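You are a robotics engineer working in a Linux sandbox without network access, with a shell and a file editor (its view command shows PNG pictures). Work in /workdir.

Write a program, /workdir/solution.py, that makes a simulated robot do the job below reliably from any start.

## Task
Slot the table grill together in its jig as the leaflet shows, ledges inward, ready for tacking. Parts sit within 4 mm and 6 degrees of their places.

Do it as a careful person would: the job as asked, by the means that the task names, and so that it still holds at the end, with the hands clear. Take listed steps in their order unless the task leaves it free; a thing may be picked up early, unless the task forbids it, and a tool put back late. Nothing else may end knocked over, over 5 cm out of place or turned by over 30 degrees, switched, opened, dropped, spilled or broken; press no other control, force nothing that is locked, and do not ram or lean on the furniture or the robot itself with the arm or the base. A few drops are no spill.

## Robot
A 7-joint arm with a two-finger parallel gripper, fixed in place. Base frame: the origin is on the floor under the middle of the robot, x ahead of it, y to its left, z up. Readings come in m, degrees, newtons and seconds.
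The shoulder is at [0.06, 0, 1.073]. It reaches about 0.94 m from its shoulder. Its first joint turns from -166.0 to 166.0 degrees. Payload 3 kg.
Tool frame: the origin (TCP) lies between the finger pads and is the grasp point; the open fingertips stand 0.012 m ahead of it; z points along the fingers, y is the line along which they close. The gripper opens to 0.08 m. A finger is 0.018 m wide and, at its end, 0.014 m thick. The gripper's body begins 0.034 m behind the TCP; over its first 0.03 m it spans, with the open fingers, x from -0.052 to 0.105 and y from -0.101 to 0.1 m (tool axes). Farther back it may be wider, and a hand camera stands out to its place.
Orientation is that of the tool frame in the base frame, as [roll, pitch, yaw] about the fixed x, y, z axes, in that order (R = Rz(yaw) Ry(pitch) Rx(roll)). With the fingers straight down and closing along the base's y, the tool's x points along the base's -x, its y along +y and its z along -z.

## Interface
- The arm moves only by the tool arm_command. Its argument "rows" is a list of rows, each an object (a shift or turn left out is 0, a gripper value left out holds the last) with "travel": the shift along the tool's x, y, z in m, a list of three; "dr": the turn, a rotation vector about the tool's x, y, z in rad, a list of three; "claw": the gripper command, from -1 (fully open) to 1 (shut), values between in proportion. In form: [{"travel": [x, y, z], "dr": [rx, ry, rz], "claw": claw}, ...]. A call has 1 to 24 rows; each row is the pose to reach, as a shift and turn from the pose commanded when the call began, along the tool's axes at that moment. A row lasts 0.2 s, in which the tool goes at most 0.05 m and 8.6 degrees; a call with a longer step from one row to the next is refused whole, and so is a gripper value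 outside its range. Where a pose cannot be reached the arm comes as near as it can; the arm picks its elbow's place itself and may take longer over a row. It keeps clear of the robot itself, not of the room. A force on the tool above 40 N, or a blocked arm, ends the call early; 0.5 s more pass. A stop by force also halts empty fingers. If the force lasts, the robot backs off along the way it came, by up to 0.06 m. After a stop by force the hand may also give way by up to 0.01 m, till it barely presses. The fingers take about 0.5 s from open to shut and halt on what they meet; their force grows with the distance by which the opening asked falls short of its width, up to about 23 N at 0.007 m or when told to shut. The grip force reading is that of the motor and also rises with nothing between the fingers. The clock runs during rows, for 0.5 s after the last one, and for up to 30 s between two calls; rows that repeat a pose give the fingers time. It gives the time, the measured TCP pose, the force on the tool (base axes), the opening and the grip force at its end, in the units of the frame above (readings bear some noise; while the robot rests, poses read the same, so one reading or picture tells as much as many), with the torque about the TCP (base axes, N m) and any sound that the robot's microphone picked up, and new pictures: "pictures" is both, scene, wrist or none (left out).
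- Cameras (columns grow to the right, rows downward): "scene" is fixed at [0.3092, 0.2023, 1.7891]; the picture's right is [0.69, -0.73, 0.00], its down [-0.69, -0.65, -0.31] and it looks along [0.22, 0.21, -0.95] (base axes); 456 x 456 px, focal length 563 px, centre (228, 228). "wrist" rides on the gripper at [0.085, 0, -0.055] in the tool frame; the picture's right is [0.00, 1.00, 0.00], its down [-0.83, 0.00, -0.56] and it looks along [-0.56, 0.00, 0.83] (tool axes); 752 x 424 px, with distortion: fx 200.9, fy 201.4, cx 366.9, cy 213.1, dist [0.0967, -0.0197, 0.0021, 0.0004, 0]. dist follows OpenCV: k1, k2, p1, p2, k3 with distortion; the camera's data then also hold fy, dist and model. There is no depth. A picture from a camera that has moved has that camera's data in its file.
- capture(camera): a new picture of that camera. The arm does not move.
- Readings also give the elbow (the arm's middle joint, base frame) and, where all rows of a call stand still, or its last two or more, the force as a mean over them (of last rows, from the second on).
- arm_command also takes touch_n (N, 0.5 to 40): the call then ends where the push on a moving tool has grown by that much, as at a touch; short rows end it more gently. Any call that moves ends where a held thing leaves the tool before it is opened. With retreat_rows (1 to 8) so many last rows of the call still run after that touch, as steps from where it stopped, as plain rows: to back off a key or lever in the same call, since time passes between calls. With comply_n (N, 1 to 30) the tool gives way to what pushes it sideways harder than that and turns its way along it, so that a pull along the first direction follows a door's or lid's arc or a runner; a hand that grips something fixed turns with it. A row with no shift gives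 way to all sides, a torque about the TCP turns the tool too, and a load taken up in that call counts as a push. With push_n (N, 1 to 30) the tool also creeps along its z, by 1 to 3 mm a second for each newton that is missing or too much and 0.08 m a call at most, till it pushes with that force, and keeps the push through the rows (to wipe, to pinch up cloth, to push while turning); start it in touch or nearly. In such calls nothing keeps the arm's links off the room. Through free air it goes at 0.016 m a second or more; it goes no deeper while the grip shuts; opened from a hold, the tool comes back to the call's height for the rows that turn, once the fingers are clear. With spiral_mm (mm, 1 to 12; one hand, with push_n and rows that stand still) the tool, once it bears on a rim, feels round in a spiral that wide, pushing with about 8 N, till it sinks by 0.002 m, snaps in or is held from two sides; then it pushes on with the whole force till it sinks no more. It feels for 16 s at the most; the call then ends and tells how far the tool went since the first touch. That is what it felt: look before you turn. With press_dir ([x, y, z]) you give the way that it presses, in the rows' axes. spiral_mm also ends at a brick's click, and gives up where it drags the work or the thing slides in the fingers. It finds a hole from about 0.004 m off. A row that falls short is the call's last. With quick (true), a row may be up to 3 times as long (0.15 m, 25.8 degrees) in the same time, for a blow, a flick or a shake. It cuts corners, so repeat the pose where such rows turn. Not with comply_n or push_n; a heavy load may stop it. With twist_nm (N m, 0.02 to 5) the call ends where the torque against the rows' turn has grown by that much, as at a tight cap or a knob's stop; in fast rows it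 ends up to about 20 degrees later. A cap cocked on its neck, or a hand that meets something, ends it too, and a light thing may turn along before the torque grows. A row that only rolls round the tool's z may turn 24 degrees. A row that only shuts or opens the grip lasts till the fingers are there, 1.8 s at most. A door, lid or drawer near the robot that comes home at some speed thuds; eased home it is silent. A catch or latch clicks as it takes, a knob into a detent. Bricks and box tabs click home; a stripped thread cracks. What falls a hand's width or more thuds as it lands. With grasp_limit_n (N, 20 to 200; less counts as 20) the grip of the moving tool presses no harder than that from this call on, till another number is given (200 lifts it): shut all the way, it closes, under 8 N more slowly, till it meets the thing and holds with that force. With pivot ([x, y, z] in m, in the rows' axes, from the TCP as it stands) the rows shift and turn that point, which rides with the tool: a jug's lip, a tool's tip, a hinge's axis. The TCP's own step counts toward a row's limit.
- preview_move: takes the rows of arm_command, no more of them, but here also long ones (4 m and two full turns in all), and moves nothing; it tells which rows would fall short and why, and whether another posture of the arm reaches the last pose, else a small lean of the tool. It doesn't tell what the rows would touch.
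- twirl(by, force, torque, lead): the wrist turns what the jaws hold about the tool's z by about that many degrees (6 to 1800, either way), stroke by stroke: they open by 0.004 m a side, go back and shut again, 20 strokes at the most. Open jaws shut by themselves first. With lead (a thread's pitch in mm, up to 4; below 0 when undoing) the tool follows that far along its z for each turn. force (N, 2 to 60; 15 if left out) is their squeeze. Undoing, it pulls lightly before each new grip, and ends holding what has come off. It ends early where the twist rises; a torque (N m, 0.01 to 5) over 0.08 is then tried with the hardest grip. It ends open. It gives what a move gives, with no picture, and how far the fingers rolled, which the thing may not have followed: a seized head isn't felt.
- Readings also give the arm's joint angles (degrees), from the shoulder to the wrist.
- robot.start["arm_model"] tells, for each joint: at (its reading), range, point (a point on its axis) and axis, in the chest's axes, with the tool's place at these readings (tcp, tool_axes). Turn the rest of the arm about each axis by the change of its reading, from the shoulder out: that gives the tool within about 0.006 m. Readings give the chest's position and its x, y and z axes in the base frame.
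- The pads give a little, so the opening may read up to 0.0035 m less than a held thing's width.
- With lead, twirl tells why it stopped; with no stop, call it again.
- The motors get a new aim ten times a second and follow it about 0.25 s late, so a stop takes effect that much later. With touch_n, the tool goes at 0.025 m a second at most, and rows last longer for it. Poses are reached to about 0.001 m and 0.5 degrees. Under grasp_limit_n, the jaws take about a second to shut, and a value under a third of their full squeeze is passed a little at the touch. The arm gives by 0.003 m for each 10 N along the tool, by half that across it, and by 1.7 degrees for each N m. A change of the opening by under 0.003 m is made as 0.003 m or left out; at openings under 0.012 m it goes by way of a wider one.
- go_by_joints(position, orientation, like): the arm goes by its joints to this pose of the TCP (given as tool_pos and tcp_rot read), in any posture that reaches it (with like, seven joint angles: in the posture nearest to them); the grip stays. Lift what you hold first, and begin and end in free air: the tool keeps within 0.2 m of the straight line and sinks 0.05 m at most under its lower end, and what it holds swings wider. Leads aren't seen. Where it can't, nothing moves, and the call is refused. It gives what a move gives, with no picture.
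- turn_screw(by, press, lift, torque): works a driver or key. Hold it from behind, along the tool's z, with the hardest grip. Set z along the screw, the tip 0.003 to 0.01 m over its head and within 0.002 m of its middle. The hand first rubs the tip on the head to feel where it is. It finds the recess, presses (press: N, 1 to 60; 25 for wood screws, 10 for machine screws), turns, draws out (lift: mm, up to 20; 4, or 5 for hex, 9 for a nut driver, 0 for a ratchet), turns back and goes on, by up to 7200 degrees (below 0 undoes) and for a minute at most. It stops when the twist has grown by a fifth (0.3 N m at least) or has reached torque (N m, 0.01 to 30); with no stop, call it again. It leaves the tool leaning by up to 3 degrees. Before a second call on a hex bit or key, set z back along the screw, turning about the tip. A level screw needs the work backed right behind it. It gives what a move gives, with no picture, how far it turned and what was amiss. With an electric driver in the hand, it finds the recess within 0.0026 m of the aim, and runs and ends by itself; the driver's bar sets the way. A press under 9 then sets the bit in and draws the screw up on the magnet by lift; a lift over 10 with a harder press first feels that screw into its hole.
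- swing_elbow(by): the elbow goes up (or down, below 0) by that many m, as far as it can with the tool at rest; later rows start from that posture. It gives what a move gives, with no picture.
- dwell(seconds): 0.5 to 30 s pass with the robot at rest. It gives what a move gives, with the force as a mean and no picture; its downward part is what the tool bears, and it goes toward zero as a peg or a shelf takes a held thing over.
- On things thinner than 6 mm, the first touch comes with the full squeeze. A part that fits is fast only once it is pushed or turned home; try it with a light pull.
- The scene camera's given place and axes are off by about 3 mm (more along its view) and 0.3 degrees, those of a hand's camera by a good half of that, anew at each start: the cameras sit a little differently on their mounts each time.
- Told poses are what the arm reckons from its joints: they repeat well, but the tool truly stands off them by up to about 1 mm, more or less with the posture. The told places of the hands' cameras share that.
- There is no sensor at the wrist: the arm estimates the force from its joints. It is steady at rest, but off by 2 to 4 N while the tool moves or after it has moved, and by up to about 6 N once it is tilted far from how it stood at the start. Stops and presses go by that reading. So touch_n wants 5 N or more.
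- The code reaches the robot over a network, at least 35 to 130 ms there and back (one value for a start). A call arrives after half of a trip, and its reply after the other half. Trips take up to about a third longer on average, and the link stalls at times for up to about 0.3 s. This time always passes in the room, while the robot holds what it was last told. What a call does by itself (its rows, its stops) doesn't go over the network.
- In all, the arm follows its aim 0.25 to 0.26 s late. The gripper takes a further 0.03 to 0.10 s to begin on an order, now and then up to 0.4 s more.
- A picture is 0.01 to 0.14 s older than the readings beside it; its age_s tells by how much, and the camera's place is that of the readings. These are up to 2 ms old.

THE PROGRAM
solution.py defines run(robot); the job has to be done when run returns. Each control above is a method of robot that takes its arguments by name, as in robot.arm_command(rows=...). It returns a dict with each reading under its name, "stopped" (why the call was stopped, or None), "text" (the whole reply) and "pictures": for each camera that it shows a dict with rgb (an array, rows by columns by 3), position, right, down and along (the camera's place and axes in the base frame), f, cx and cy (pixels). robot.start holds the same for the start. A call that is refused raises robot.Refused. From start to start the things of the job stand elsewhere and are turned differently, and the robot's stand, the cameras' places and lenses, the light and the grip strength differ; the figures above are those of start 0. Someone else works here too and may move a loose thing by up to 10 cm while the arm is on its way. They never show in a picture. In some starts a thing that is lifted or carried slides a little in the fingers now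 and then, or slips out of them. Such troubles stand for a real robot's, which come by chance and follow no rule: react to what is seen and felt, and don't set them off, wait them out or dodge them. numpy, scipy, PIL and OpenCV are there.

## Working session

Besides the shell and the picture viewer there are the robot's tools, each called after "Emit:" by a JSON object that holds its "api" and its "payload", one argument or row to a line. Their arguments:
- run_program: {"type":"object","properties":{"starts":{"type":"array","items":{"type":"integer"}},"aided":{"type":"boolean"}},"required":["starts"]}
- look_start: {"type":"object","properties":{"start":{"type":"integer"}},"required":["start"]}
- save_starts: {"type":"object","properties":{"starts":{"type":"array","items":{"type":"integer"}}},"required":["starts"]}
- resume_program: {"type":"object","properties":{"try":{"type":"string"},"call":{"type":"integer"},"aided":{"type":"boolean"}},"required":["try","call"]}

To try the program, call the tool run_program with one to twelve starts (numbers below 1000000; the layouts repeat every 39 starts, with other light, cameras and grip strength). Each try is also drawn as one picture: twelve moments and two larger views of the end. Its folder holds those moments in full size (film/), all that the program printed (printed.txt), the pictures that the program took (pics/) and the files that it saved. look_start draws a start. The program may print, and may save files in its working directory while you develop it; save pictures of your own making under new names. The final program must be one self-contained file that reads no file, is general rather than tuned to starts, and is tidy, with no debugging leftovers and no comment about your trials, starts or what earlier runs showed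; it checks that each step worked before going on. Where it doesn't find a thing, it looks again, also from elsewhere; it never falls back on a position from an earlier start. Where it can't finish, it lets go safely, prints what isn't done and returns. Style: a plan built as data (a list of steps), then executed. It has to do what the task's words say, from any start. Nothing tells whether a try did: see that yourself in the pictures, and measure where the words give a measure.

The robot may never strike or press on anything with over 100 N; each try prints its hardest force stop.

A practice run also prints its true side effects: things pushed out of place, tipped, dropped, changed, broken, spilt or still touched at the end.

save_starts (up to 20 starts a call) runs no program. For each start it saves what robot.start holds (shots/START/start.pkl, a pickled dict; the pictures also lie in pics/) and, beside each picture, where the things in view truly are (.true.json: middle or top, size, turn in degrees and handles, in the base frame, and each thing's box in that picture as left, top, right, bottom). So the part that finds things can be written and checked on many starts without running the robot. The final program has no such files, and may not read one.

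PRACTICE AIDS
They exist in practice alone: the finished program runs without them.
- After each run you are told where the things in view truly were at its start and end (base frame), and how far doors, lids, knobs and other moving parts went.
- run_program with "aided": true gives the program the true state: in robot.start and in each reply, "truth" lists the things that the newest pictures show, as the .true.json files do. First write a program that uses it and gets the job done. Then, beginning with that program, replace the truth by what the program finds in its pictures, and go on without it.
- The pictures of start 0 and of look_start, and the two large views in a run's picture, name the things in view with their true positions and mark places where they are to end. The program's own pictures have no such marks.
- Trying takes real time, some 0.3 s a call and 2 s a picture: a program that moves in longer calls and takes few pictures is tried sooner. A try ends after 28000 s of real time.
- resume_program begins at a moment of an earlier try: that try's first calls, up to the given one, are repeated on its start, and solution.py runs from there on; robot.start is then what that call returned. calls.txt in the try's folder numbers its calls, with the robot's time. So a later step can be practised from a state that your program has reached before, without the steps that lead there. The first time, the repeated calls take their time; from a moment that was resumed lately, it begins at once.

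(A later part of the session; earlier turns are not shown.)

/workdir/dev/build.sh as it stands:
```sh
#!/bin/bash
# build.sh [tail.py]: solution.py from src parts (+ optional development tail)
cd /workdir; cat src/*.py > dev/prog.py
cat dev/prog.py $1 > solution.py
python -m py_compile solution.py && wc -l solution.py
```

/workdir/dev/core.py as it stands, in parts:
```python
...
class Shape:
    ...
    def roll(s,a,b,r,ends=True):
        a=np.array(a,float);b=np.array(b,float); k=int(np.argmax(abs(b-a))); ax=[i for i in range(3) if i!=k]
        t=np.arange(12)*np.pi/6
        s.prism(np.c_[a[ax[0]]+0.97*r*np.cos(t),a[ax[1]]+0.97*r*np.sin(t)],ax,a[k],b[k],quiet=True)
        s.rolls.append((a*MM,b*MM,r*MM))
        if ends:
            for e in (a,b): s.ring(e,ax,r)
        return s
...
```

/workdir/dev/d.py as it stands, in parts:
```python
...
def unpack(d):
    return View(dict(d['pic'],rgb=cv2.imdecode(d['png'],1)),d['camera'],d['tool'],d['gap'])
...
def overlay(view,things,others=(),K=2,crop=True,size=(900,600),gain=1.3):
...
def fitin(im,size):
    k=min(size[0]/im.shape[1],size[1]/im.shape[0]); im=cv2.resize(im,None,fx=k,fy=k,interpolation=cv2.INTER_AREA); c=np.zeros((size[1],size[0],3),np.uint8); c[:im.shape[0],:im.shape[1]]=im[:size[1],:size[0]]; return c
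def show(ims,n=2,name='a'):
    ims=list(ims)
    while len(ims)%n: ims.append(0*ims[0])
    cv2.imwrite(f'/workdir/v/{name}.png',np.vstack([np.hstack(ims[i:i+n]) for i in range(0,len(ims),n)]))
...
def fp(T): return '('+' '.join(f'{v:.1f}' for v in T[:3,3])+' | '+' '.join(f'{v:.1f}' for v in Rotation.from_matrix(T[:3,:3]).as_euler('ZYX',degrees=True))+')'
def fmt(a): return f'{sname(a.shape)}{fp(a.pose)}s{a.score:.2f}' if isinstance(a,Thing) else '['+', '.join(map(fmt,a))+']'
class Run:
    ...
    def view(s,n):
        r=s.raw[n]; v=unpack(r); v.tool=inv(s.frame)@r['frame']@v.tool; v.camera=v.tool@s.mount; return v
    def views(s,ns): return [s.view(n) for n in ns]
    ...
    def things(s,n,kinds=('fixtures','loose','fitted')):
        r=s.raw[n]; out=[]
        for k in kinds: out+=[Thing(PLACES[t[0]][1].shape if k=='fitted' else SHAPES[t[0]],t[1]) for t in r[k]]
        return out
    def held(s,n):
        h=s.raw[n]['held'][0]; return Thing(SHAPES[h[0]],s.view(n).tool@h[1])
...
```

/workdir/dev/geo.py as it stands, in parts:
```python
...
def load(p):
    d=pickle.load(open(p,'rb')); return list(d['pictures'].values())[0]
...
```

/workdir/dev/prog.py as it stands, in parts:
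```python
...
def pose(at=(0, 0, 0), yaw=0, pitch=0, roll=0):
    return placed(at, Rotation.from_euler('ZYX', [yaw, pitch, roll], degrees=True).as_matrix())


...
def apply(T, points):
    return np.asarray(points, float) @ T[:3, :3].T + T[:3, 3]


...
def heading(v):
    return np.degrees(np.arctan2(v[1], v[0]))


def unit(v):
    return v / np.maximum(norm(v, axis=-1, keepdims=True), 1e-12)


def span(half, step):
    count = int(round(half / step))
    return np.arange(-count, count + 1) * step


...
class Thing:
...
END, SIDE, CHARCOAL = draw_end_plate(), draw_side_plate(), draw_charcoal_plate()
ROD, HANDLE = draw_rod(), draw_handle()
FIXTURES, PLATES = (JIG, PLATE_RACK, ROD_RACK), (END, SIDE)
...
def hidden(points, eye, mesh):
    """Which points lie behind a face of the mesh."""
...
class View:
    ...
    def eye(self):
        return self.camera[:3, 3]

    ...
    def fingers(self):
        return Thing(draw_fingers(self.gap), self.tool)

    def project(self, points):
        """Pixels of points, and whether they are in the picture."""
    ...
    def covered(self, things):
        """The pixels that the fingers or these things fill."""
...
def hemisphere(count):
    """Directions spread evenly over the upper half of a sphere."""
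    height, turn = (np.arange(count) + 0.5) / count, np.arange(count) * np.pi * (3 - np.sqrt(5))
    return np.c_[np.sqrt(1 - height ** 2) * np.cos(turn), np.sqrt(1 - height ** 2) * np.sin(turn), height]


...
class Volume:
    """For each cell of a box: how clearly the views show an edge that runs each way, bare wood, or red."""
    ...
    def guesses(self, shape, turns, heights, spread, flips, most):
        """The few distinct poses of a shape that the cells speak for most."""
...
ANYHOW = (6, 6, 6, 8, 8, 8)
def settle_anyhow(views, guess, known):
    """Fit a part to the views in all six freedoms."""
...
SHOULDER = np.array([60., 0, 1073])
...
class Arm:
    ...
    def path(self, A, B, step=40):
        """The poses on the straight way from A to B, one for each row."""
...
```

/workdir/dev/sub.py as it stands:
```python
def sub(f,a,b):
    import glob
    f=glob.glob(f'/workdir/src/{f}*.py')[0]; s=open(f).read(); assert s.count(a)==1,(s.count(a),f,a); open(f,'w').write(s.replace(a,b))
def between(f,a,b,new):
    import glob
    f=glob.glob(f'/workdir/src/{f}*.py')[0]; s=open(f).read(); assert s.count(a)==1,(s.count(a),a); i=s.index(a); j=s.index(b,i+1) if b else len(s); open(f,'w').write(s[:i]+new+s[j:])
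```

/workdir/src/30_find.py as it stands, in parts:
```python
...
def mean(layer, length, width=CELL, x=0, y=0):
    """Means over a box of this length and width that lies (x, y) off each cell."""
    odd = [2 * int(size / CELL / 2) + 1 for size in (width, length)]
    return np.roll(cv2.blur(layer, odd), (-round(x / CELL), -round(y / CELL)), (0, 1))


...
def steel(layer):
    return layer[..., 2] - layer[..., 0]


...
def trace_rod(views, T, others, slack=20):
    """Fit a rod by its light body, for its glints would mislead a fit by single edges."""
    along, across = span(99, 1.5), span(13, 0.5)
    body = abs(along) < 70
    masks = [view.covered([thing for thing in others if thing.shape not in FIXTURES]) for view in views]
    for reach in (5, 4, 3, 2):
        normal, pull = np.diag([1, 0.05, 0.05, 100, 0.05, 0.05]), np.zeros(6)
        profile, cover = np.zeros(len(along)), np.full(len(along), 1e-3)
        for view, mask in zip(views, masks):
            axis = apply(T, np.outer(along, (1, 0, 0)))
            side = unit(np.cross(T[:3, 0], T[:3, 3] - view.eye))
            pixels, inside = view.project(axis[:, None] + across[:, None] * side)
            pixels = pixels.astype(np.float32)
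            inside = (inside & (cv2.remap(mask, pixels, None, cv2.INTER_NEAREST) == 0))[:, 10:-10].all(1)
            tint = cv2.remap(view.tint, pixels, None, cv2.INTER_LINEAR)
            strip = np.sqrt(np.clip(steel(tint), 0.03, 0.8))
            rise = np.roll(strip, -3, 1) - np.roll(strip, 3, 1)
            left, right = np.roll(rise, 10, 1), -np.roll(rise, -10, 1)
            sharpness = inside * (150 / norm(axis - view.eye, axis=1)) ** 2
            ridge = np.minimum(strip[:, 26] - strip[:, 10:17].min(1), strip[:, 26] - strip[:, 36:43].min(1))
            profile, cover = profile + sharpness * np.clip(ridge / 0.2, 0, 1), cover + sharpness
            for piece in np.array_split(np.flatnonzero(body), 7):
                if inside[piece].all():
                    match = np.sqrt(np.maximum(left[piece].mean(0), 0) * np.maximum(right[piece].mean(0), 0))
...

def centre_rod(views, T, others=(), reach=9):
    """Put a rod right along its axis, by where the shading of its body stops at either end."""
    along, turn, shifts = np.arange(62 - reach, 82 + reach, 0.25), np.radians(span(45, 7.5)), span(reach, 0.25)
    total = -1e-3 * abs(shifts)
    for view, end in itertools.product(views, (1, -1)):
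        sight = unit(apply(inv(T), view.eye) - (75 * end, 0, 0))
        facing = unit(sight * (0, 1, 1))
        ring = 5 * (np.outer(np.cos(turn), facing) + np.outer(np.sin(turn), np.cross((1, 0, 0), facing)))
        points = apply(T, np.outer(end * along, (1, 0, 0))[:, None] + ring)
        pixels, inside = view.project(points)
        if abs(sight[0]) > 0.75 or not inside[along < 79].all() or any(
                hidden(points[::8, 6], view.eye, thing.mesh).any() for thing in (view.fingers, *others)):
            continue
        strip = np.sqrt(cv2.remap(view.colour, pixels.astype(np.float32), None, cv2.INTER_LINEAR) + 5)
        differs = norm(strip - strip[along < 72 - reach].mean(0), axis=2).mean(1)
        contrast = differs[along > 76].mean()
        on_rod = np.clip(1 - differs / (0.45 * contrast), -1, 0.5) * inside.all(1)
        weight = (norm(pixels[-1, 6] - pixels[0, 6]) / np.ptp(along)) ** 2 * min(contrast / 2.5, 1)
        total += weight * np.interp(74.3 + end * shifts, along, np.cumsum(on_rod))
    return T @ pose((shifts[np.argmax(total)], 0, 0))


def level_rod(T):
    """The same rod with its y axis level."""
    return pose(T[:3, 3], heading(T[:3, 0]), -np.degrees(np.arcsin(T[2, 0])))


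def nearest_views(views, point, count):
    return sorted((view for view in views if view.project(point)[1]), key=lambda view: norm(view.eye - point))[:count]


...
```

View /workdir/v/a.png

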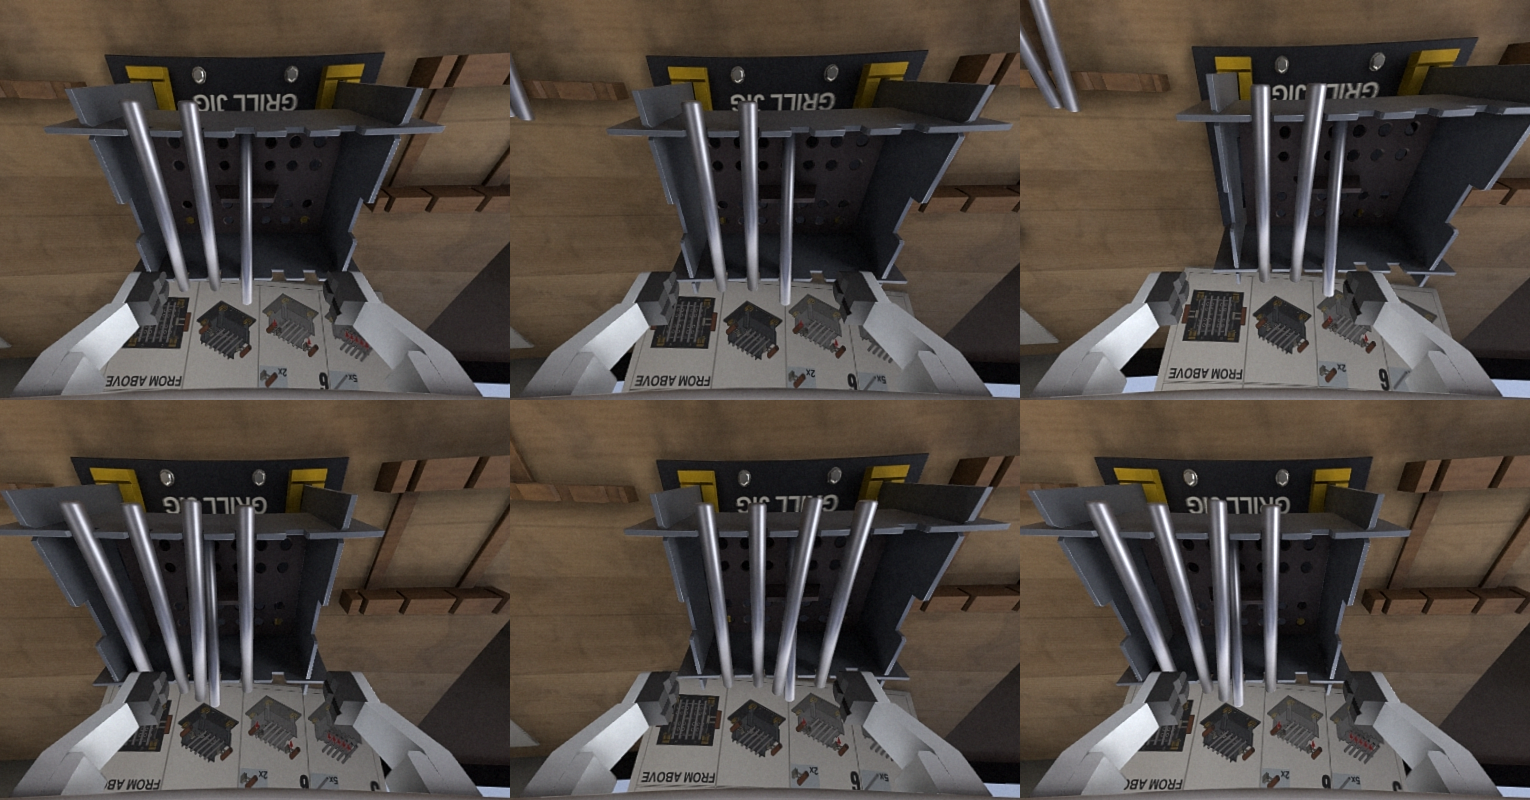

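```bash
cd /workdir; cat > dev/a_.py <<'E'
from d import *
r=Run('020_start3')
def tr(n): return [(np.round(apply(inv(r.frame),np.array(t['centre'])*1000)).tolist(),t.get('tilt'),t.get('yaw')) for t in r.raw[n]['truth'] or [] if t['name']=='grill rod']
for n in (100,101,102): print(n,r.raw[n]['stack'],tr(n))
vs=r.views(range(105,122)); th=r.things(121,['fixtures','fitted'])
vol=Volume(vs,(-190,-200,-2),(210,200,170),th,r.raw[121]['first_clutter'])
turns=[pose(yaw=heading(way), pitch=-np.degrees(np.arcsin(way[2])))[:3, :3] for way in hemisphere(500)]
g=vol.guesses(ROD,turns,(-2,118),ANYHOW,[np.eye(4)],10)
for x in g[:6]: print(fmt(x),fmt(settle_anyhow(vs,x,th)))
T=Thing(ROD,pose((12,-1,92),0,-21))
nv=nearest_views(vs,T.at,6); print(fmt(trace_rod(nv,T.pose,th,0)))
show([overlay(v,[T],th,size=(500,330)) for v in nv],3)
E
rm -f v/a.png; cd dev; python a_.py
```

```text
100 ['fit', 'take', 'locate'] [([2.0, -29.0, 109.0], 0, -180.0), ([-122.0, -206.0, 23.0], 3, 170.0), ([-124.0, -236.0, 20.0], 0, 0.0), ([-83.0, -362.0, 5.0], 0, -61.0), ([2.0, -58.0, 109.0], 0, 180.0)]
101 ['fit', 'take', 'locate'] [([2.0, -29.0, 109.0], 0, -180.0), ([-122.0, -206.0, 23.0], 3, 170.0), ([-124.0, -236.0, 20.0], 0, 0.0), ([-83.0, -362.0, 5.0], 0, -61.0), ([2.0, -58.0, 109.0], 0, 180.0)]
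102 ['fit', 'put', 'hover', 'read_grip'] [([2.0, -29.0, 109.0], 0, -180.0), ([-122.0, -206.0, 23.0], 3, 170.0), ([-124.0, -236.0, 20.0], 0, 0.0), ([32.0, -1.0, 131.0], 1, -180.0), ([2.0, -58.0, 109.0], 0, 180.0)]
ROD(14.4 0.2 93.8 | 0.4 -15.7 -1.7)s76.14 ROD(60.6 0.7 111.0 | -0.1 -19.4 0.0)s0.11
ROD(2.1 0.1 88.9 | 0.4 -20.5 -9.0)s75.26 ROD(79.1 0.1 115.8 | 1.3 -20.5 0.0)s0.08
ROD(25.0 0.2 96.3 | 0.3 -21.0 19.1)s75.23 ROD(100.3 0.0 129.5 | -2.0 -23.5 0.0)s0.14
ROD(-6.1 0.1 86.7 | -0.1 -16.1 -5.0)s74.83 ROD(-18.6 -0.3 83.9 | 0.3 -13.1 0.0)s0.03
ROD(-6.7 0.2 82.9 | -0.2 -22.3 -2.4)s73.80 ROD(70.0 0.8 112.1 | 0.6 -22.1 0.0)s0.07
ROD(15.8 0.3 93.2 | 0.7 -31.7 -10.5)s69.67 ROD(87.3 0.4 126.3 | -2.9 -28.7 -0.0)s0.12
ROD(13.9 -1.0 90.7 | 0.0 -21.0 0.0)s0.05
```

View /workdir/v/a.png

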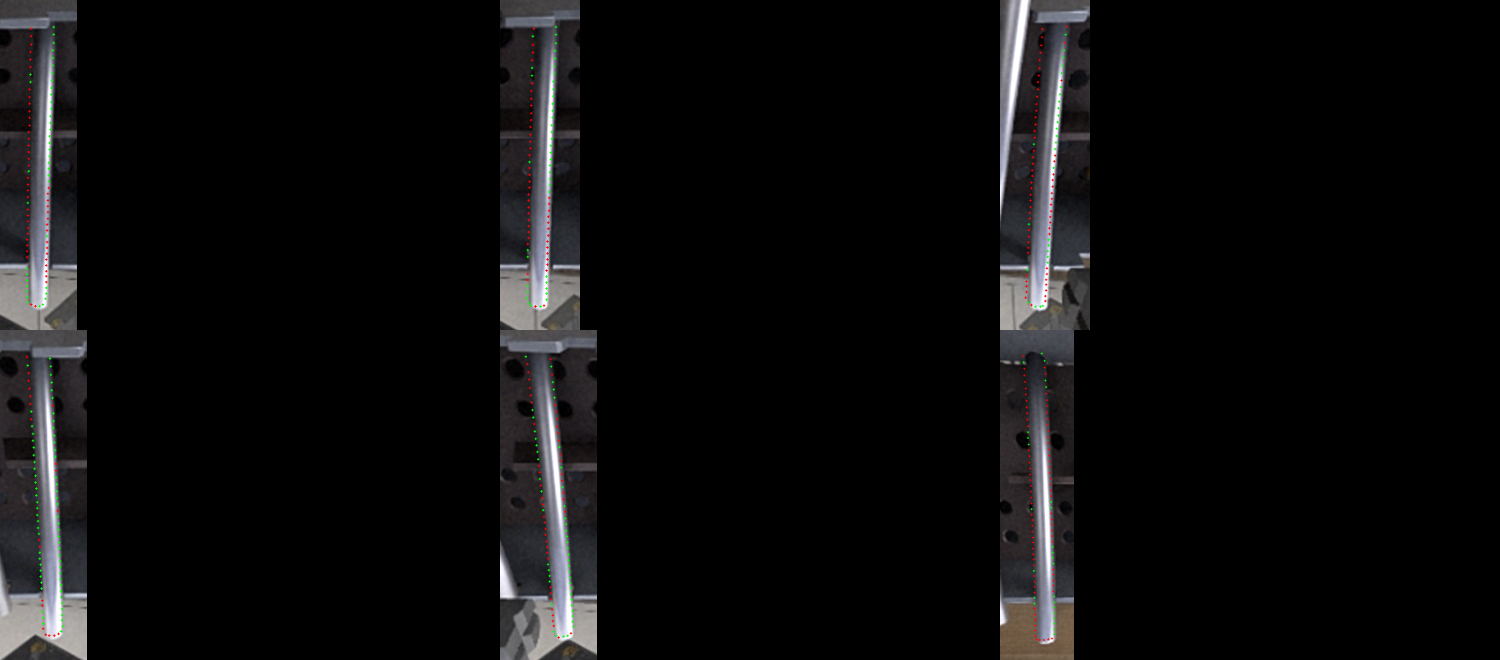

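```bash
cd /workdir/dev; python - <<'E'
from sub import *
sub('30',"""    masks = [view.covered([thing for thing in others if thing.shape not in FIXTURES]) for view in views]
    for reach in (5, 4, 3, 2):""","""    masks = [view.covered([thing for thing in others if thing.shape in (ROD, HANDLE)]) for view in views]
    for reach in (5, 4, 3, 2):""")
sub('30',"""            tint = cv2.remap(view.tint, pixels, None, cv2.INTER_LINEAR)
            strip = np.sqrt(np.clip(steel(tint), 0.03, 0.8))""","""            for plate in (thing for thing in others if thing.shape in (*PLATES, CHARCOAL)):
                inside &= ~hidden(axis + 6 * unit(view.eye - axis), view.eye, plate.mesh)
            tint = cv2.remap(view.tint, pixels, None, cv2.INTER_LINEAR)
            strip = np.sqrt(np.clip(steel(tint), 0.03, 0.8))""")
E
./build.sh >/dev/null; cat > a_.py <<'E'
from d import *
data=[]
for dd in sorted(glob.glob('/workdir/runs/01[5-9]_*')+glob.glob('/workdir/runs/020_*')):
    if not os.path.exists(dd+'/views.pkl'): continue
    r=Run(os.path.basename(dd))
    for n,x in enumerate(r.raw):
        if 'read_grip' in x['stack'] and x['held'] and x['held'][0][0]=='ROD' and x['truth']:
            h=r.held(n); c=[apply(inv(r.frame),np.array(t['centre'])*1000) for t in x['truth'] if t['name']=='grill rod']
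            e=min((apply(inv(h.pose),p) for p in c),key=norm,default=[99]*3)
            if norm(e)<45: data.append((os.path.basename(dd),n,dict(x,camera=r.view(n).camera,tool=r.view(n).tool,clutter=0,first_clutter=0),h.pose,e))
pickle.dump(data,open('/workdir/v/heldrods.pkl','wb')); print(len(data))
E=np.array([d[4] for d in data]); print(np.percentile(E,[0,2,10,50,90,98,100],axis=0)); print([(d[0],d[1],d[4]) for d in data if abs(d[4][0])>4])
ims=[]
for d in data[::9][:9]+[d for d in data if abs(d[4][0])>4][:3]:
    ims.append(fitin(unpack(d[2]).rgb[:,270:470,::-1].copy(),(125,265)))
show([cv2.resize(i,None,fx=1.5,fy=1.5) for i in ims],6)
E
rm -f ../v/a.png; python a_.py
```

```text
184
[[-8.26 -1.21 -7.39]
 [-1.7  -1.08 -3.87]
 [-0.9  -0.5  -2.3 ]
 [-0.    0.13 -0.01]
 [ 3.75  0.64  1.23]
 [ 8.45  0.95  1.93]
 [31.41  1.2   2.28]]
[('015_start2', 17, array([ 6.4 ,  0.9 , -2.11])), ('015_start4', 48, array([ 5.  ,  0.41, -2.17])), ('015_start4', 49, array([ 6.6 , -0.25, -2.47])), ('015_start4', 50, array([ 7.28, -0.72, -2.37])), ('015_start4', 54, array([5.36, 0.41, 1.97])), ('015_start4', 55, array([ 7.11, -0.15,  0.96])), ('015_start4', 60, array([ 4.25,  0.69, -2.55])), ('015_start4', 61, array([ 5.41,  0.19, -3.25])), ('015_start4', 62, array([ 6.88, -0.19, -3.55])), ('015_start5', 59, array([ 7.93,  0.79, -1.41])), ('015_start5', 60, array([ 9.99,  1.07, -2.31])), ('015_start5', 61, array([12.14, -0.19, -3.32])), ('015_start5', 62, array([ 8.71,  0.22, -3.11])), ('015_start5', 67, array([ 6.83,  0.08, -2.35])), ('015_start5', 68, array([ 8.32,  0.79, -3.85])), ('015_start5', 72, array([ 4.04,  1.2 , -2.07])), ('015_start5', 73, array([ 6.17,  0.69, -2.77])), ('015_start5', 74, array([ 6.5 ,  0.29, -2.57])), ('017_start6', 59, array([-8.26, -0.18,  0.12])), ('020_start2',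 21, array([-6.27, -0.06, -3.92])), ('020_start3', 102, array([31.41, -1.17, -0.91]))]
```

View /workdir/v/a.png

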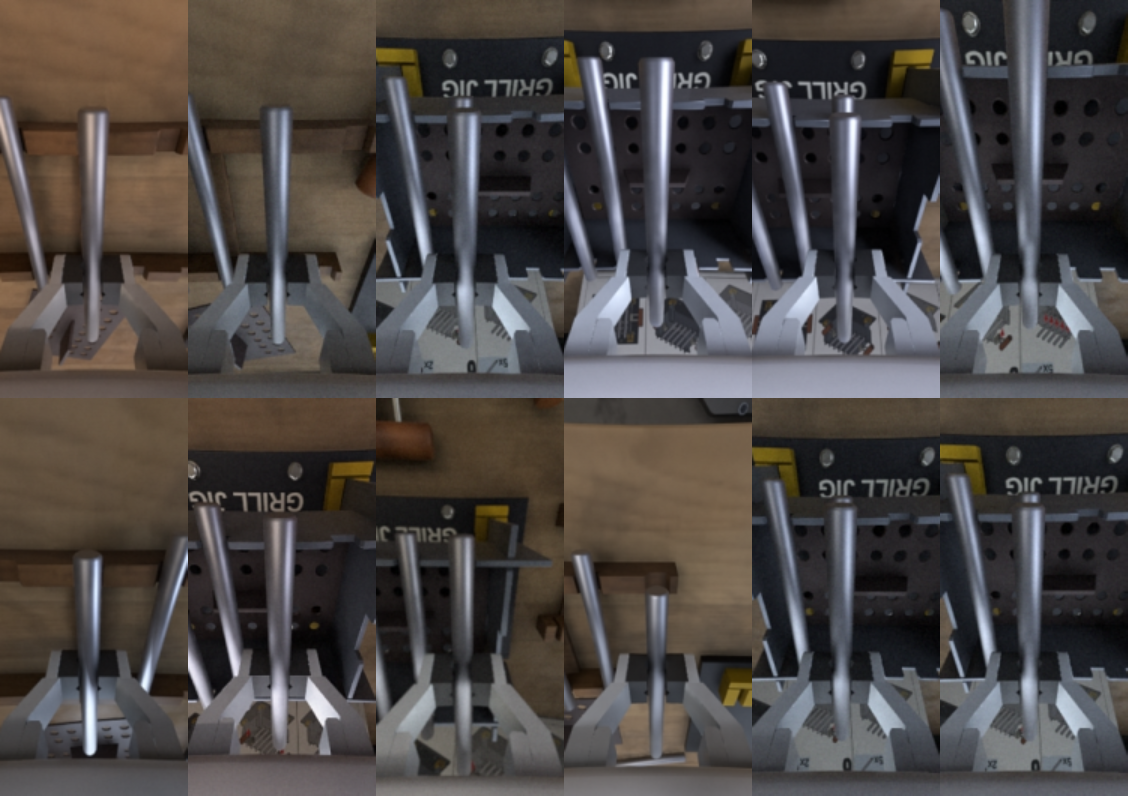

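```bash
cd /workdir/dev; cat > b_.py <<'E'
from d import *
def shading(view, T, along, end):
    turn = np.radians(span(45, 7.5))
    facing = unit(apply(inv(T), view.eye) * (0, 1, 1))
    ring = 5 * (np.outer(np.cos(turn), facing) + np.outer(np.sin(turn), np.cross((1, 0, 0), facing)))
    points = apply(T, np.outer(end * along, (1, 0, 0))[:, None] + ring)
    pixels, inside = view.project(points)
    return np.sqrt(cv2.remap(view.colour, pixels.astype(np.float32), None, cv2.INTER_LINEAR) + 5), pixels, inside.all(1)
def slid(view,T,A=0.004,W=4,far=0.5,K=1):
    along, shifts = np.arange(10, 135, 0.5), span(48, 0.5)
    total=-A*abs(shifts)
    for end in (1,-1):
        strip,pixels,inside=shading(view,T,along,end)
        x=apply(inv(view.tool)@T,np.outer(end*along,(1,0,0)))[:,0]
        s=ndimage.uniform_filter1d(strip,2*W,0)
        step=norm(np.roll(s,-W-1,0)-np.roll(s,W+1,0),axis=2).mean(1)*ndimage.minimum_filter1d(inside&(abs(x)>14),4*W+2,mode='constant')
        before=np.roll(np.maximum.accumulate(step),3*W); before[:3*W]=0
        total+=np.interp(74.3+end*shifts,along,step-K*before)*(1 if x[-1]>0 else far)
    return shifts[np.argmax(total)]
data=pickle.load(open('/workdir/v/heldrods.pkl','rb')); V=[unpack(d[2]) for d in data]
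for kw in [dict(),dict(A=0.02),dict(A=0.02,far=0.25),dict(A=0.02,far=1),dict(A=0.02,W=7),dict(A=0.02,K=1.5),dict(A=0.04,K=1.5),dict(A=0.02,K=0.5)]:
    out=[]
    for off in (0,-15,15,-30,30):
        err=[]
        for d,v in zip(data,V):
            T=d[3]@pose((d[4][0]+off,0,0)); err.append(slid(v,T,**kw)+off)
        err=np.array(err); out.append(f'{(abs(err)>3).sum()}/{(abs(err)>8).sum()}')
        if off==0: bad=[(d[0][4:],d[1],round(e)) for d,e in zip(data,err) if abs(e)>8]
    print(kw,out,bad[:7])
E
python b_.py
```

```text
{} ['21/11', '21/12', '22/12', '21/11', '22/12'] [('start4', 47, 46), ('start10', 19, 13), ('start10', 99, 25), ('start22', 21, -16), ('start22', 56, 32), ('start22', 60, -20), ('start7', 58, 27)]
{'A': 0.02} ['20/9', '20/10', '22/12', '20/11', '22/11'] [('start10', 19, 13), ('start10', 99, 25), ('start22', 21, -16), ('start22', 56, 32), ('start22', 60, -20), ('start24', 72, -29), ('start35', 28, -12)]
{'A': 0.02, 'far': 0.25} ['18/9', '18/10', '22/12', '19/12', '24/15'] [('start4', 47, 8), ('start10', 99, 25), ('start22', 21, -16), ('start22', 56, 32), ('start22', 60, -20), ('start24', 72, -29), ('start35', 28, -12)]
{'A': 0.02, 'far': 1} ['25/8', '25/9', '27/9', '26/11', '29/11'] [('start10', 19, 13), ('start10', 99, 25), ('start22', 21, -16), ('start22', 56, 32), ('start24', 72, -29), ('start35', 28, -16), ('start7', 58, 19)]
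{'A': 0.02, 'W': 7} ['23/13', '26/15', '27/14', '25/14', '27/14'] [('start4', 47, 47), ('start5', 54, 8), ('start10', 19, 13), ('start10', 99, -47), ('start22', 21, -17), ('start22', 56, 36), ('start22', 60, -30)]
{'A': 0.02, 'K': 1.5} ['20/9', '19/10', '22/11', '20/11', '23/12'] [('start10', 19, 13), ('start10', 99, 25), ('start22', 21, -16), ('start22', 56, 32), ('start22', 60, -20), ('start24', 72, -20), ('start35', 28, -12)]
{'A': 0.04, 'K': 1.5} ['18/8', '19/10', '24/11', '21/13', '24/12'] [('start10', 19, 13), ('start10', 99, 25), ('start22', 21, -16), ('start22', 60, -20), ('start24', 72, -20), ('start35', 28, -12), ('start7', 58, 19)]
{'A': 0.02, 'K': 0.5} ['21/11', '21/13', '23/13', '21/12', '24/13'] [('start5', 54, 9), ('start10', 19, 13), ('start10', 99, 25), ('start22', 21, -16), ('start22', 56, 33), ('start22', 60, -29), ('start7', 58, 27)]
```

```bash
cd /workdir/dev; sed -i '/^for kw/,$d' b_.py; cat >> b_.py <<'E'
ims=[]
for d,v in zip(data,V):
    T=d[3]@pose((d[4][0],0,0)); e=slid(v,T,A=0.02); R=inv(v.tool)@T
    if abs(e)>4.5:
        print(d[0],d[1],e,'centre in tool',R[:3,3],'tilt',round(np.degrees(np.arcsin(R[2,0]*np.sign(R[0,0])))),d[4])
        im=v.rgb[:,:,::-1].copy()
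        for q in v.project(apply(T,[(75,0,0),(-75,0,0)]))[0]: cv2.line(im,(int(q[0])-25,int(q[1])),(int(q[0])-12,int(q[1])),(0,0,255))
        ims.append(im[:,310:430])
show(ims[:14],14)
E
rm -f ../v/a.png; python b_.py
```

```text
015_start2 17 -5.0 centre in tool [-30.58   0.     8.38] tilt 0 [ 6.4   0.9  -2.11]
017_start10 16 6.0 centre in tool [-13.59  -0.     5.  ] tilt 0 [0.92 0.62 0.64]
017_start10 19 13.0 centre in tool [11.73  0.    4.86] tilt 0 [ 0.08 -0.11  0.53]
018_start10 99 25.0 centre in tool [71.5   0.    5.75] tilt 0 [ 0.25  0.24 -7.39]
018_start22 21 -16.5 centre in tool [-24.37   0.    17.58] tilt -20 [ 1.4  -0.04  1.24]
018_start22 56 32.5 centre in tool [34.99  0.    8.44] tilt 0 [ 0.52 -0.32  0.07]
018_start22 60 -19.5 centre in tool [-71.69   0.    19.41] tilt -10 [ 0.21  0.25 -6.47]
018_start7 58 6.5 centre in tool [24.25  0.    9.05] tilt 0 [-0.12  0.38 -0.09]
019_start24 72 -29.0 centre in tool [-70.99   0.    21.93] tilt -10 [ 0.07  0.41 -0.79]
019_start35 28 -12.0 centre in tool [-67.42   0.     9.27] tilt 0 [1.19 0.45 1.68]
019_start7 58 19.0 centre in tool [36.17  0.    7.29] tilt 0 [-0.35  0.18 -0.66]
020_start1 57 -10.5 centre in tool [36.84  0.    9.54] tilt 10 [-1.81 -0.96 -4.33]
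020_start2 20 -5.5 centre in tool [-36.55   0.     5.93] tilt 0 [ 0.18  0.24 -3.7 ]
020_start2 21 -5.5 centre in tool [-36.85   0.     5.93] tilt 0 [-6.27 -0.06 -3.92]
```

View /workdir/v/a.png

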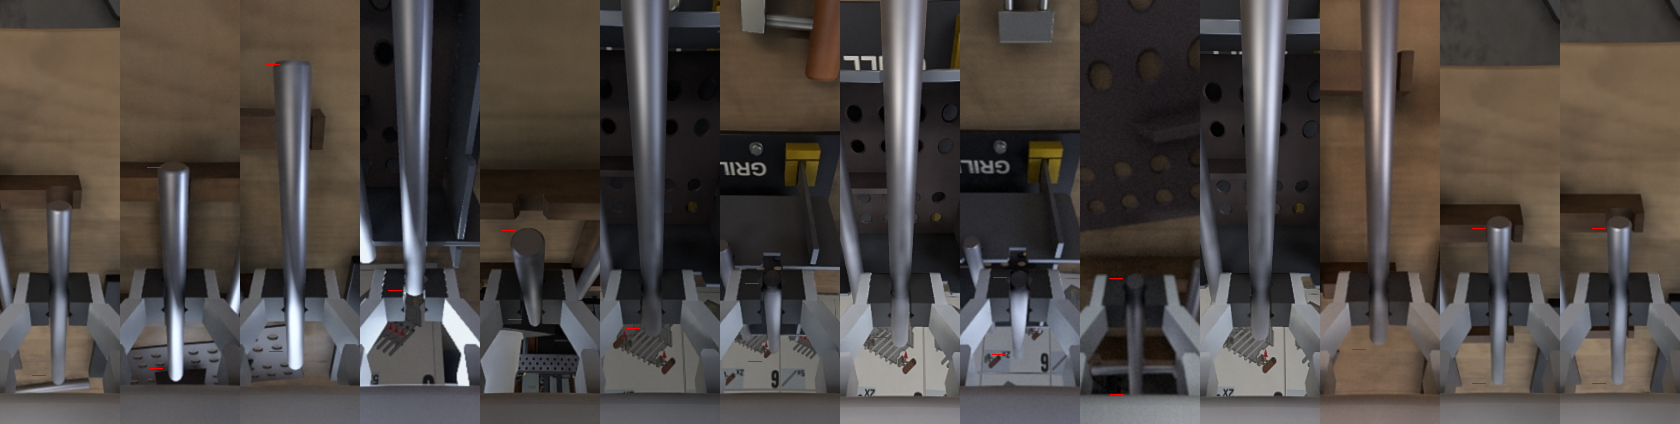

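```bash
cd /workdir/dev; python - <<'E'
from sub import *
between('30',"def centre_rod(","def level_rod(",'''def shading(view, T, along):
    """Points across a rod on its side toward the camera, their pixels and colours, and which rows are in view."""
    turn, facing = np.radians(span(45, 7.5)), unit(apply(inv(T), view.eye) * (0, 1, 1))
    ring = 5 * (np.outer(np.cos(turn), facing) + np.outer(np.sin(turn), np.cross((1, 0, 0), facing)))
    points = apply(T, np.outer(along, (1, 0, 0))[:, None] + ring)
    pixels, inside = view.project(points)
    colours = np.sqrt(cv2.remap(view.colour, pixels.astype(np.float32), None, cv2.INTER_LINEAR) + 5)
    return points, pixels, colours, inside.all(1)


def centre_rod(views, T, others=(), reach=9):
    """Put a rod right along its axis, by where the shading of its body stops at either end."""
    along, shifts = np.arange(62 - reach, 82 + reach, 0.25), span(reach, 0.25)
    total = -1e-3 * abs(shifts)
    for view, end in itertools.product(views, (1, -1)):
        points, pixels, strip, inside = shading(view, T, end * along)
        sight = unit(apply(inv(T), view.eye) - (75 * end, 0, 0))
        if abs(sight[0]) > 0.75 or not inside[along < 79].all() or any(
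                hidden(points[::8, 6], view.eye, thing.mesh).any() for thing in (view.fingers, *others)):
            continue
        differs = norm(strip - strip[along < 72 - reach].mean(0), axis=2).mean(1)
        contrast = differs[along > 76].mean()
        on_rod = np.clip(1 - differs / (0.45 * contrast), -1, 0.5) * inside
        weight = (norm(pixels[-1, 6] - pixels[0, 6]) / np.ptp(along)) ** 2 * min(contrast / 2.5, 1)
        total += weight * np.interp(74.3 + end * shifts, along, np.cumsum(on_rod))
    return T @ pose((shifts[np.argmax(total)], 0, 0))


def rod_slide(view, T):
    """Roughly how far a held rod has slid, by the first break in its shading on the way out from the fingers."""
    relative, shifts = inv(view.tool) @ T, span(45, 0.5)
    along = np.sign(relative[0, 0]) * (74.3 + shifts)
    strip, inside = shading(view, T, along)[2:]
    inside &= apply(relative, np.outer(along, (1, 0, 0)))[:, 0] > 18
    smooth = ndimage.uniform_filter1d(strip, 8, 0)
    step = norm(np.roll(smooth, -5, 0) - np.roll(smooth, 5, 0), axis=2).mean(1)
    step *= ndimage.minimum_filter1d(inside, 18, mode='constant')
    earlier = np.r_[np.zeros(12), np.maximum.accumulate(step)[:-12]]
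    best = np.argmax(step - np.maximum(earlier, 0.8 * inside) - 0.015 * abs(shifts))
    return np.sign(relative[0, 0]) * shifts[best] if inside[abs(shifts) < 8].all() else 0


''')
E
./build.sh > /dev/null; cat > a_.py <<'E'
from d import *
data=pickle.load(open('/workdir/v/heldrods.pkl','rb')); V=[unpack(d[2]) for d in data]
for off in (0,-15,15,-30,30):
    err=np.array([rod_slide(v,d[3]@pose((d[4][0]+off,0,0))) for d,v in zip(data,V)])
    print(off,'flagged',(abs(err)>8).sum(),'right',(abs(err+off)<4).sum(),'of',len(err))
print([(d[0],d[1],e,d[4][0].round()) for d,v in zip(data,V) if abs(e:=rod_slide(v,d[3]))>8])
E
python a_.py
```

```text
0 flagged 1 right 179 of 184
-15 flagged 45 right 40 of 184
15 flagged 154 right 149 of 184
-30 flagged 26 right 20 of 184
30 flagged 147 right 139 of 184
[('015_start5', 60, np.float64(9.0), np.float64(10.0)), ('015_start5', 61, np.float64(9.0), np.float64(12.0)), ('018_start22', 21, np.float64(-15.0), np.float64(1.0)), ('020_start2', 21, np.float64(-12.0), np.float64(-6.0)), ('020_start3', 102, np.float64(28.5), np.float64(31.0))]
```

```bash
cd /workdir; awk '$1>1350' runs/020_start1/log.txt | grep -v '  \. \|feel_to\|line_up\| -> True  $\|> None  cpu\| release$\| hover \| check \| locate [A-Z]\| take \| lower \| look [0-9]\|^          \| elbow \|take_stock\|check_grill\| survey$\|plan_push [A-Z]\|OK $\|: touch\|read_grip\| put \|take !!\|fit !!\| fit END' | cut -c1-190 | head -14; python - <<'E'
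import sys; sys.path.insert(0,'dev')
from d import *
r=Run('020_start1'); print(r.d['bench'].tolist(), apply(inv(r.frame),SHOULDER))
E
```

```text
1386.2 c635   pick END(-123.0 60.1 23.0 | 129.5 0.0 -101.6)s0.70 G(52.9 -5.8 8.8 | 0.0 -30.0 123.0) o31 w3 a57 c13.6
1412.4 c642   pick !! Trouble the fingers missed the end plate
1430.1 c651   locate !! Trouble the end plate is not where it was
1481.3 c676   strays END [-27.7 205.4] [END(-229.7 393.7 109.6 | -89.2 -77.1 -179.8)s0.37, END(-228.3 274.7 83.1 | 94.6 80.2 2.5)s0.29, END(-229.8 406.6 95.9 | 90.5 74.8 179.6)s0.28]
1481.3 c676   strays HANDLE [-140.5  -76.3] [HANDLE(-285.9 -18.2 125.0 | 26.3 -16.4 -40.4)s0.60, HANDLE(-120.7 -106.6 0.3 | 177.1 0.4 -0.7)s0.54, HANDLE(-121.1 -107.0 24.4 | 176.1 0.9 -178.9
1520.0 c680   locate !! Trouble the end plate is not where it was
1566.6 c704   strays END [-229.7  393.7] [END(-285.7 243.0 32.9 | 177.1 8.0 59.4)s0.28, END(-285.6 242.2 35.8 | -4.5 -9.3 -56.0)s0.24, END(-280.5 228.8 64.1 | -175.1 -5.9 65.7)s0.22]
1603.3 c707       STOP stopped in row 5: the force on the tool passed its limit at 40 N (the readings are from after the stop) tool(-286.0 290.9 152.3 | 177.0 0.1 0.0) F [1.9, -2.6, 0.8] gap
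1603.3 c707   locate !! Bumped the arm was stopped (stopped in row 5: the force on the tool passed its limit at 40 N (the readings are from after the stop); the commanded pose is now the mea
1651.6 c733   strays END [-285.7  243. ] [END(-202.8 317.9 103.8 | 92.0 -54.7 -92.1)s0.43, END(-203.2 326.6 96.2 | 92.2 -50.3 -88.6)s0.32, END(-186.4 324.3 103.0 | -88.9 33.6 83.5)s0.30]
1688.6 c736       STOP stopped in row 6: the force on the tool passed its limit at 40 N (the readings are from after the stop) tool(-283.1 319.4 155.1 | 175.6 0.0 0.0) F [2.4, -2.6, -0.5] ga
1688.6 c736   locate !! Bumped the arm was stopped (stopped in row 6: the force on the tool passed its limit at 40 N (the readings are from after the stop); the commanded pose is now the mea
1736.7 c762   strays END [-285.5  242.3] [END(-286.6 232.2 42.8 | -1.8 -6.5 -60.6)s0.26, END(-284.0 230.2 61.2 | -176.2 -4.3 56.5)s0.23, END(-276.8 208.6 71.0 | -117.4 -32.0 112.3)s0.22]
1771.5 c764   locate !! Trouble there is no place to look from
[[-250.0, -550.5], [-250.0, 360.0], [279.5, 360.0], [279.5, -550.5]] [-632.87  -31.78  333.33]
```

```bash
cd /workdir; cat > dev/a_.py <<'E'
from d import *
r=Run('020_start1')
def tr(n): return [(np.round(apply(inv(r.frame),np.array(t['centre'])*1000)).tolist(),t.get('tilt'),t.get('yaw')) for t in r.raw[n]['truth'] or [] if t['name']=='end plate']
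a=[i for i,x in enumerate(r.raw) if 1386<x['t']<1482]
for n in a[:6]: print(n,r.raw[n]['t'],r.raw[n]['stack'],tr(n),fp(r.view(n).tool))
show([fitin(r.view(n).rgb[:,:,::-1].copy(),(752,424)) for n in a[:2]],2)
E
rm -f v/a.png; cd dev; python a_.py;  awk '$1>1386 && $1<1413' ../runs/020_start1/log.txt | cut -c1-150
```

```text
170 1386.2 ['fit', 'take', 'locate'] [([-0.0, -74.0, 60.0], 2, 45.0), ([-162.0, 27.0, 6.0], 101, 175.0)] (-122.3 60.3 144.5 | -50.3 -0.1 179.9)
171 1417.3 ['fit', 'take', 'locate'] [([-0.0, -74.0, 60.0], 2, 45.0), ([-182.0, -3.0, 6.0], 101, -159.0)] (-208.0 -9.7 144.5 | -50.5 -0.1 -179.9)
172 1420.1 ['fit', 'take', 'locate'] [([-0.0, -74.0, 60.0], 2, 45.0), ([-182.0, -3.0, 6.0], 101, -159.0)] (-123.0 60.0 144.1 | -50.5 -0.1 -179.9)
173 1427.3 ['fit', 'take', 'locate'] [([-0.0, -74.0, 60.0], 2, 45.0), ([-182.0, -3.0, 6.0], 101, -159.0)] (-26.5 259.7 165.7 | -1.3 -0.2 179.7)
174 1430.1 ['fit', 'take', 'locate'] [([-0.0, -74.0, 60.0], 2, 45.0), ([-182.0, -3.0, 6.0], 101, -159.0)] (-28.8 149.7 166.1 | -1.3 -0.2 179.7)
175 1441.6 ['survey'] [([-0.0, -74.0, 60.0], 2, 45.0), ([-182.0, -3.0, 6.0], 101, -159.0)] (60.6 60.1 189.7 | -179.9 -9.9 179.9)
1386.2 c635    look 170 tool(-122.3 60.3 144.5 | 129.7 0.1 0.1) gap 79.6
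1386.2 c635   locate -> None  cpu 4
1386.2 c635   plan_push END(-123.0 60.1 23.0 | 129.5 0.0 -101.6)s0.70 room 53.71
1386.2 c635   pick END(-123.0 60.1 23.0 | 129.5 0.0 -101.6)s0.70 G(52.9 -5.8 8.8 | 0.0 -30.0 123.0) o31 w3 a57 c13.6
1394.2 c636       . 11 tool(-155.2 114.6 75.6 | 158.9 6.1 23.0) F [0.4, -0.7, 0.5] gap 31.0 0.0N J [59, 24, 7, 126, -33, 46, -109]
1395.0 c637       . 1 tool(-156.1 113.7 76.6 | 158.9 6.1 23.0) F [1.5, -1.6, 0.0] gap 31.0 0.1N J [59, 23, 7, 127, -33, 46, -109]
1398.3 c638       . 13 tool(-164.5 94.4 27.2 | 158.9 6.1 23.0) F [-0.4, 0.0, -0.2] gap 31.0 0.5N J [59, 29, 4, 128, -38, 40, -105]
1404.1 c639       . 2 tool(-163.8 96.2 30.5 | 158.8 6.2 23.9) F [-3.1, -1.1, 8.6] gap 12.5 42.9N J [59, 29, 5, 127, -38, 41, -105]
1409.5 c640       . 24 tool(-221.9 36.0 101.3 | 158.9 6.1 23.0) F [-0.5, -1.8, -0.8] gap 0.0 32.6N J [54, 9, 5, 145, -36, 40, -111]
1411.2 c641       . 5 tool(-232.5 25.3 115.3 | 158.9 6.1 23.0) F [0.0, -0.1, -0.2] gap 0.0 32.3N J [53, 5, 5, 147, -35, 41, -113]
1412.4 c642       . 2 tool(-232.5 25.3 115.3 | 158.9 6.1 23.0) F [0.0, -0.2, -0.1] gap 31.0 0.1N J [53, 5, 5, 147, -35, 41, -113]
1412.4 c642   pick !! Trouble the fingers missed the end plate
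1412.4 c642  take !! Trouble the fingers missed the end plate
1412.4 c642 fit !! Trouble the fingers missed the end plate
1412.4 c642 fit END(0.0 80.0 8.0 | 180.0 0.0 0.0)s0.00
1412.4 c642  take END(-123.0 60.1 23.0 | 129.5 0.0 -101.6)s0.70 END(0.0 80.0 8.0 | 180.0 0.0 0.0)s0.00
1412.4 c642   locate END(-123.0 60.1 23.0 | 129.5 0.0 -101.6)s0.70
```

View /workdir/v/a.png

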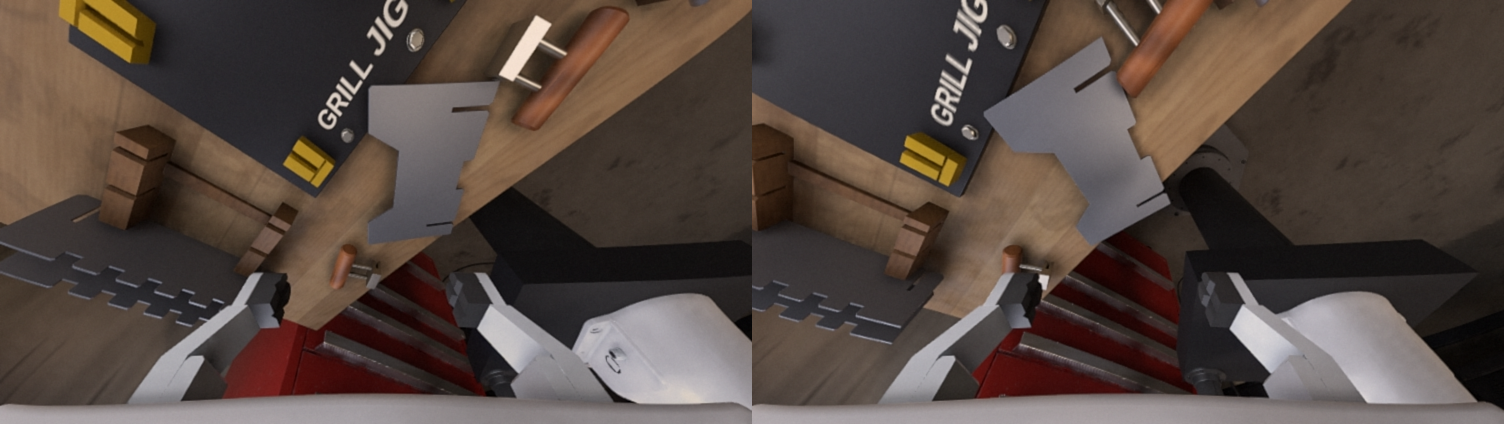

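```bash
cd /workdir; python - <<'E'
import cv2,glob,numpy as np
f=sorted(glob.glob('runs/020_start1/film/*.png')); print(f[-4:])
a=cv2.imread(f[-2]); b=cv2.imread(sorted(glob.glob('runs/020_start1/pics/*scene*.png'))[0]); print(a.shape,b.shape)
a=cv2.resize(a,None,fx=456/a.shape[0],fy=456/a.shape[0]); cv2.imwrite('v/a.png',np.hstack([a,b]))
E
awk '$1>1560 && $1<1604' runs/020_start1/log.txt | grep '  \. \|STOP' | cut -c1-250 | tail -3
```

```text
['runs/020_start1/film/08_1147s.png', 'runs/020_start1/film/09_1346s.png', 'runs/020_start1/film/10_1601s.png', 'runs/020_start1/film/11_1778s.png']
(400, 640, 3) (456, 456, 3)
1565.8 c703     . 11 tool(-109.0 -199.2 190.1 | 135.0 10.2 0.0) F [-0.4, 0.2, -1.0] gap 80.1 0.0N J [28, 8, 0, 133, -9, 29, -144]
1600.8 c705       . 18 tool(-288.7 237.5 151.5 | 176.9 0.1 0.2) F [0.0, -0.9, 0.0] gap 80.1 0.0N J [55, 0, 27, 149, 0, 30, -138]
1603.3 c707       STOP stopped in row 5: the force on the tool passed its limit at 40 N (the readings are from after the stop) tool(-286.0 290.9 152.3 | 177.0 0.1 0.0) F [1.9, -2.6, 0.8] gap 80.1 []
```

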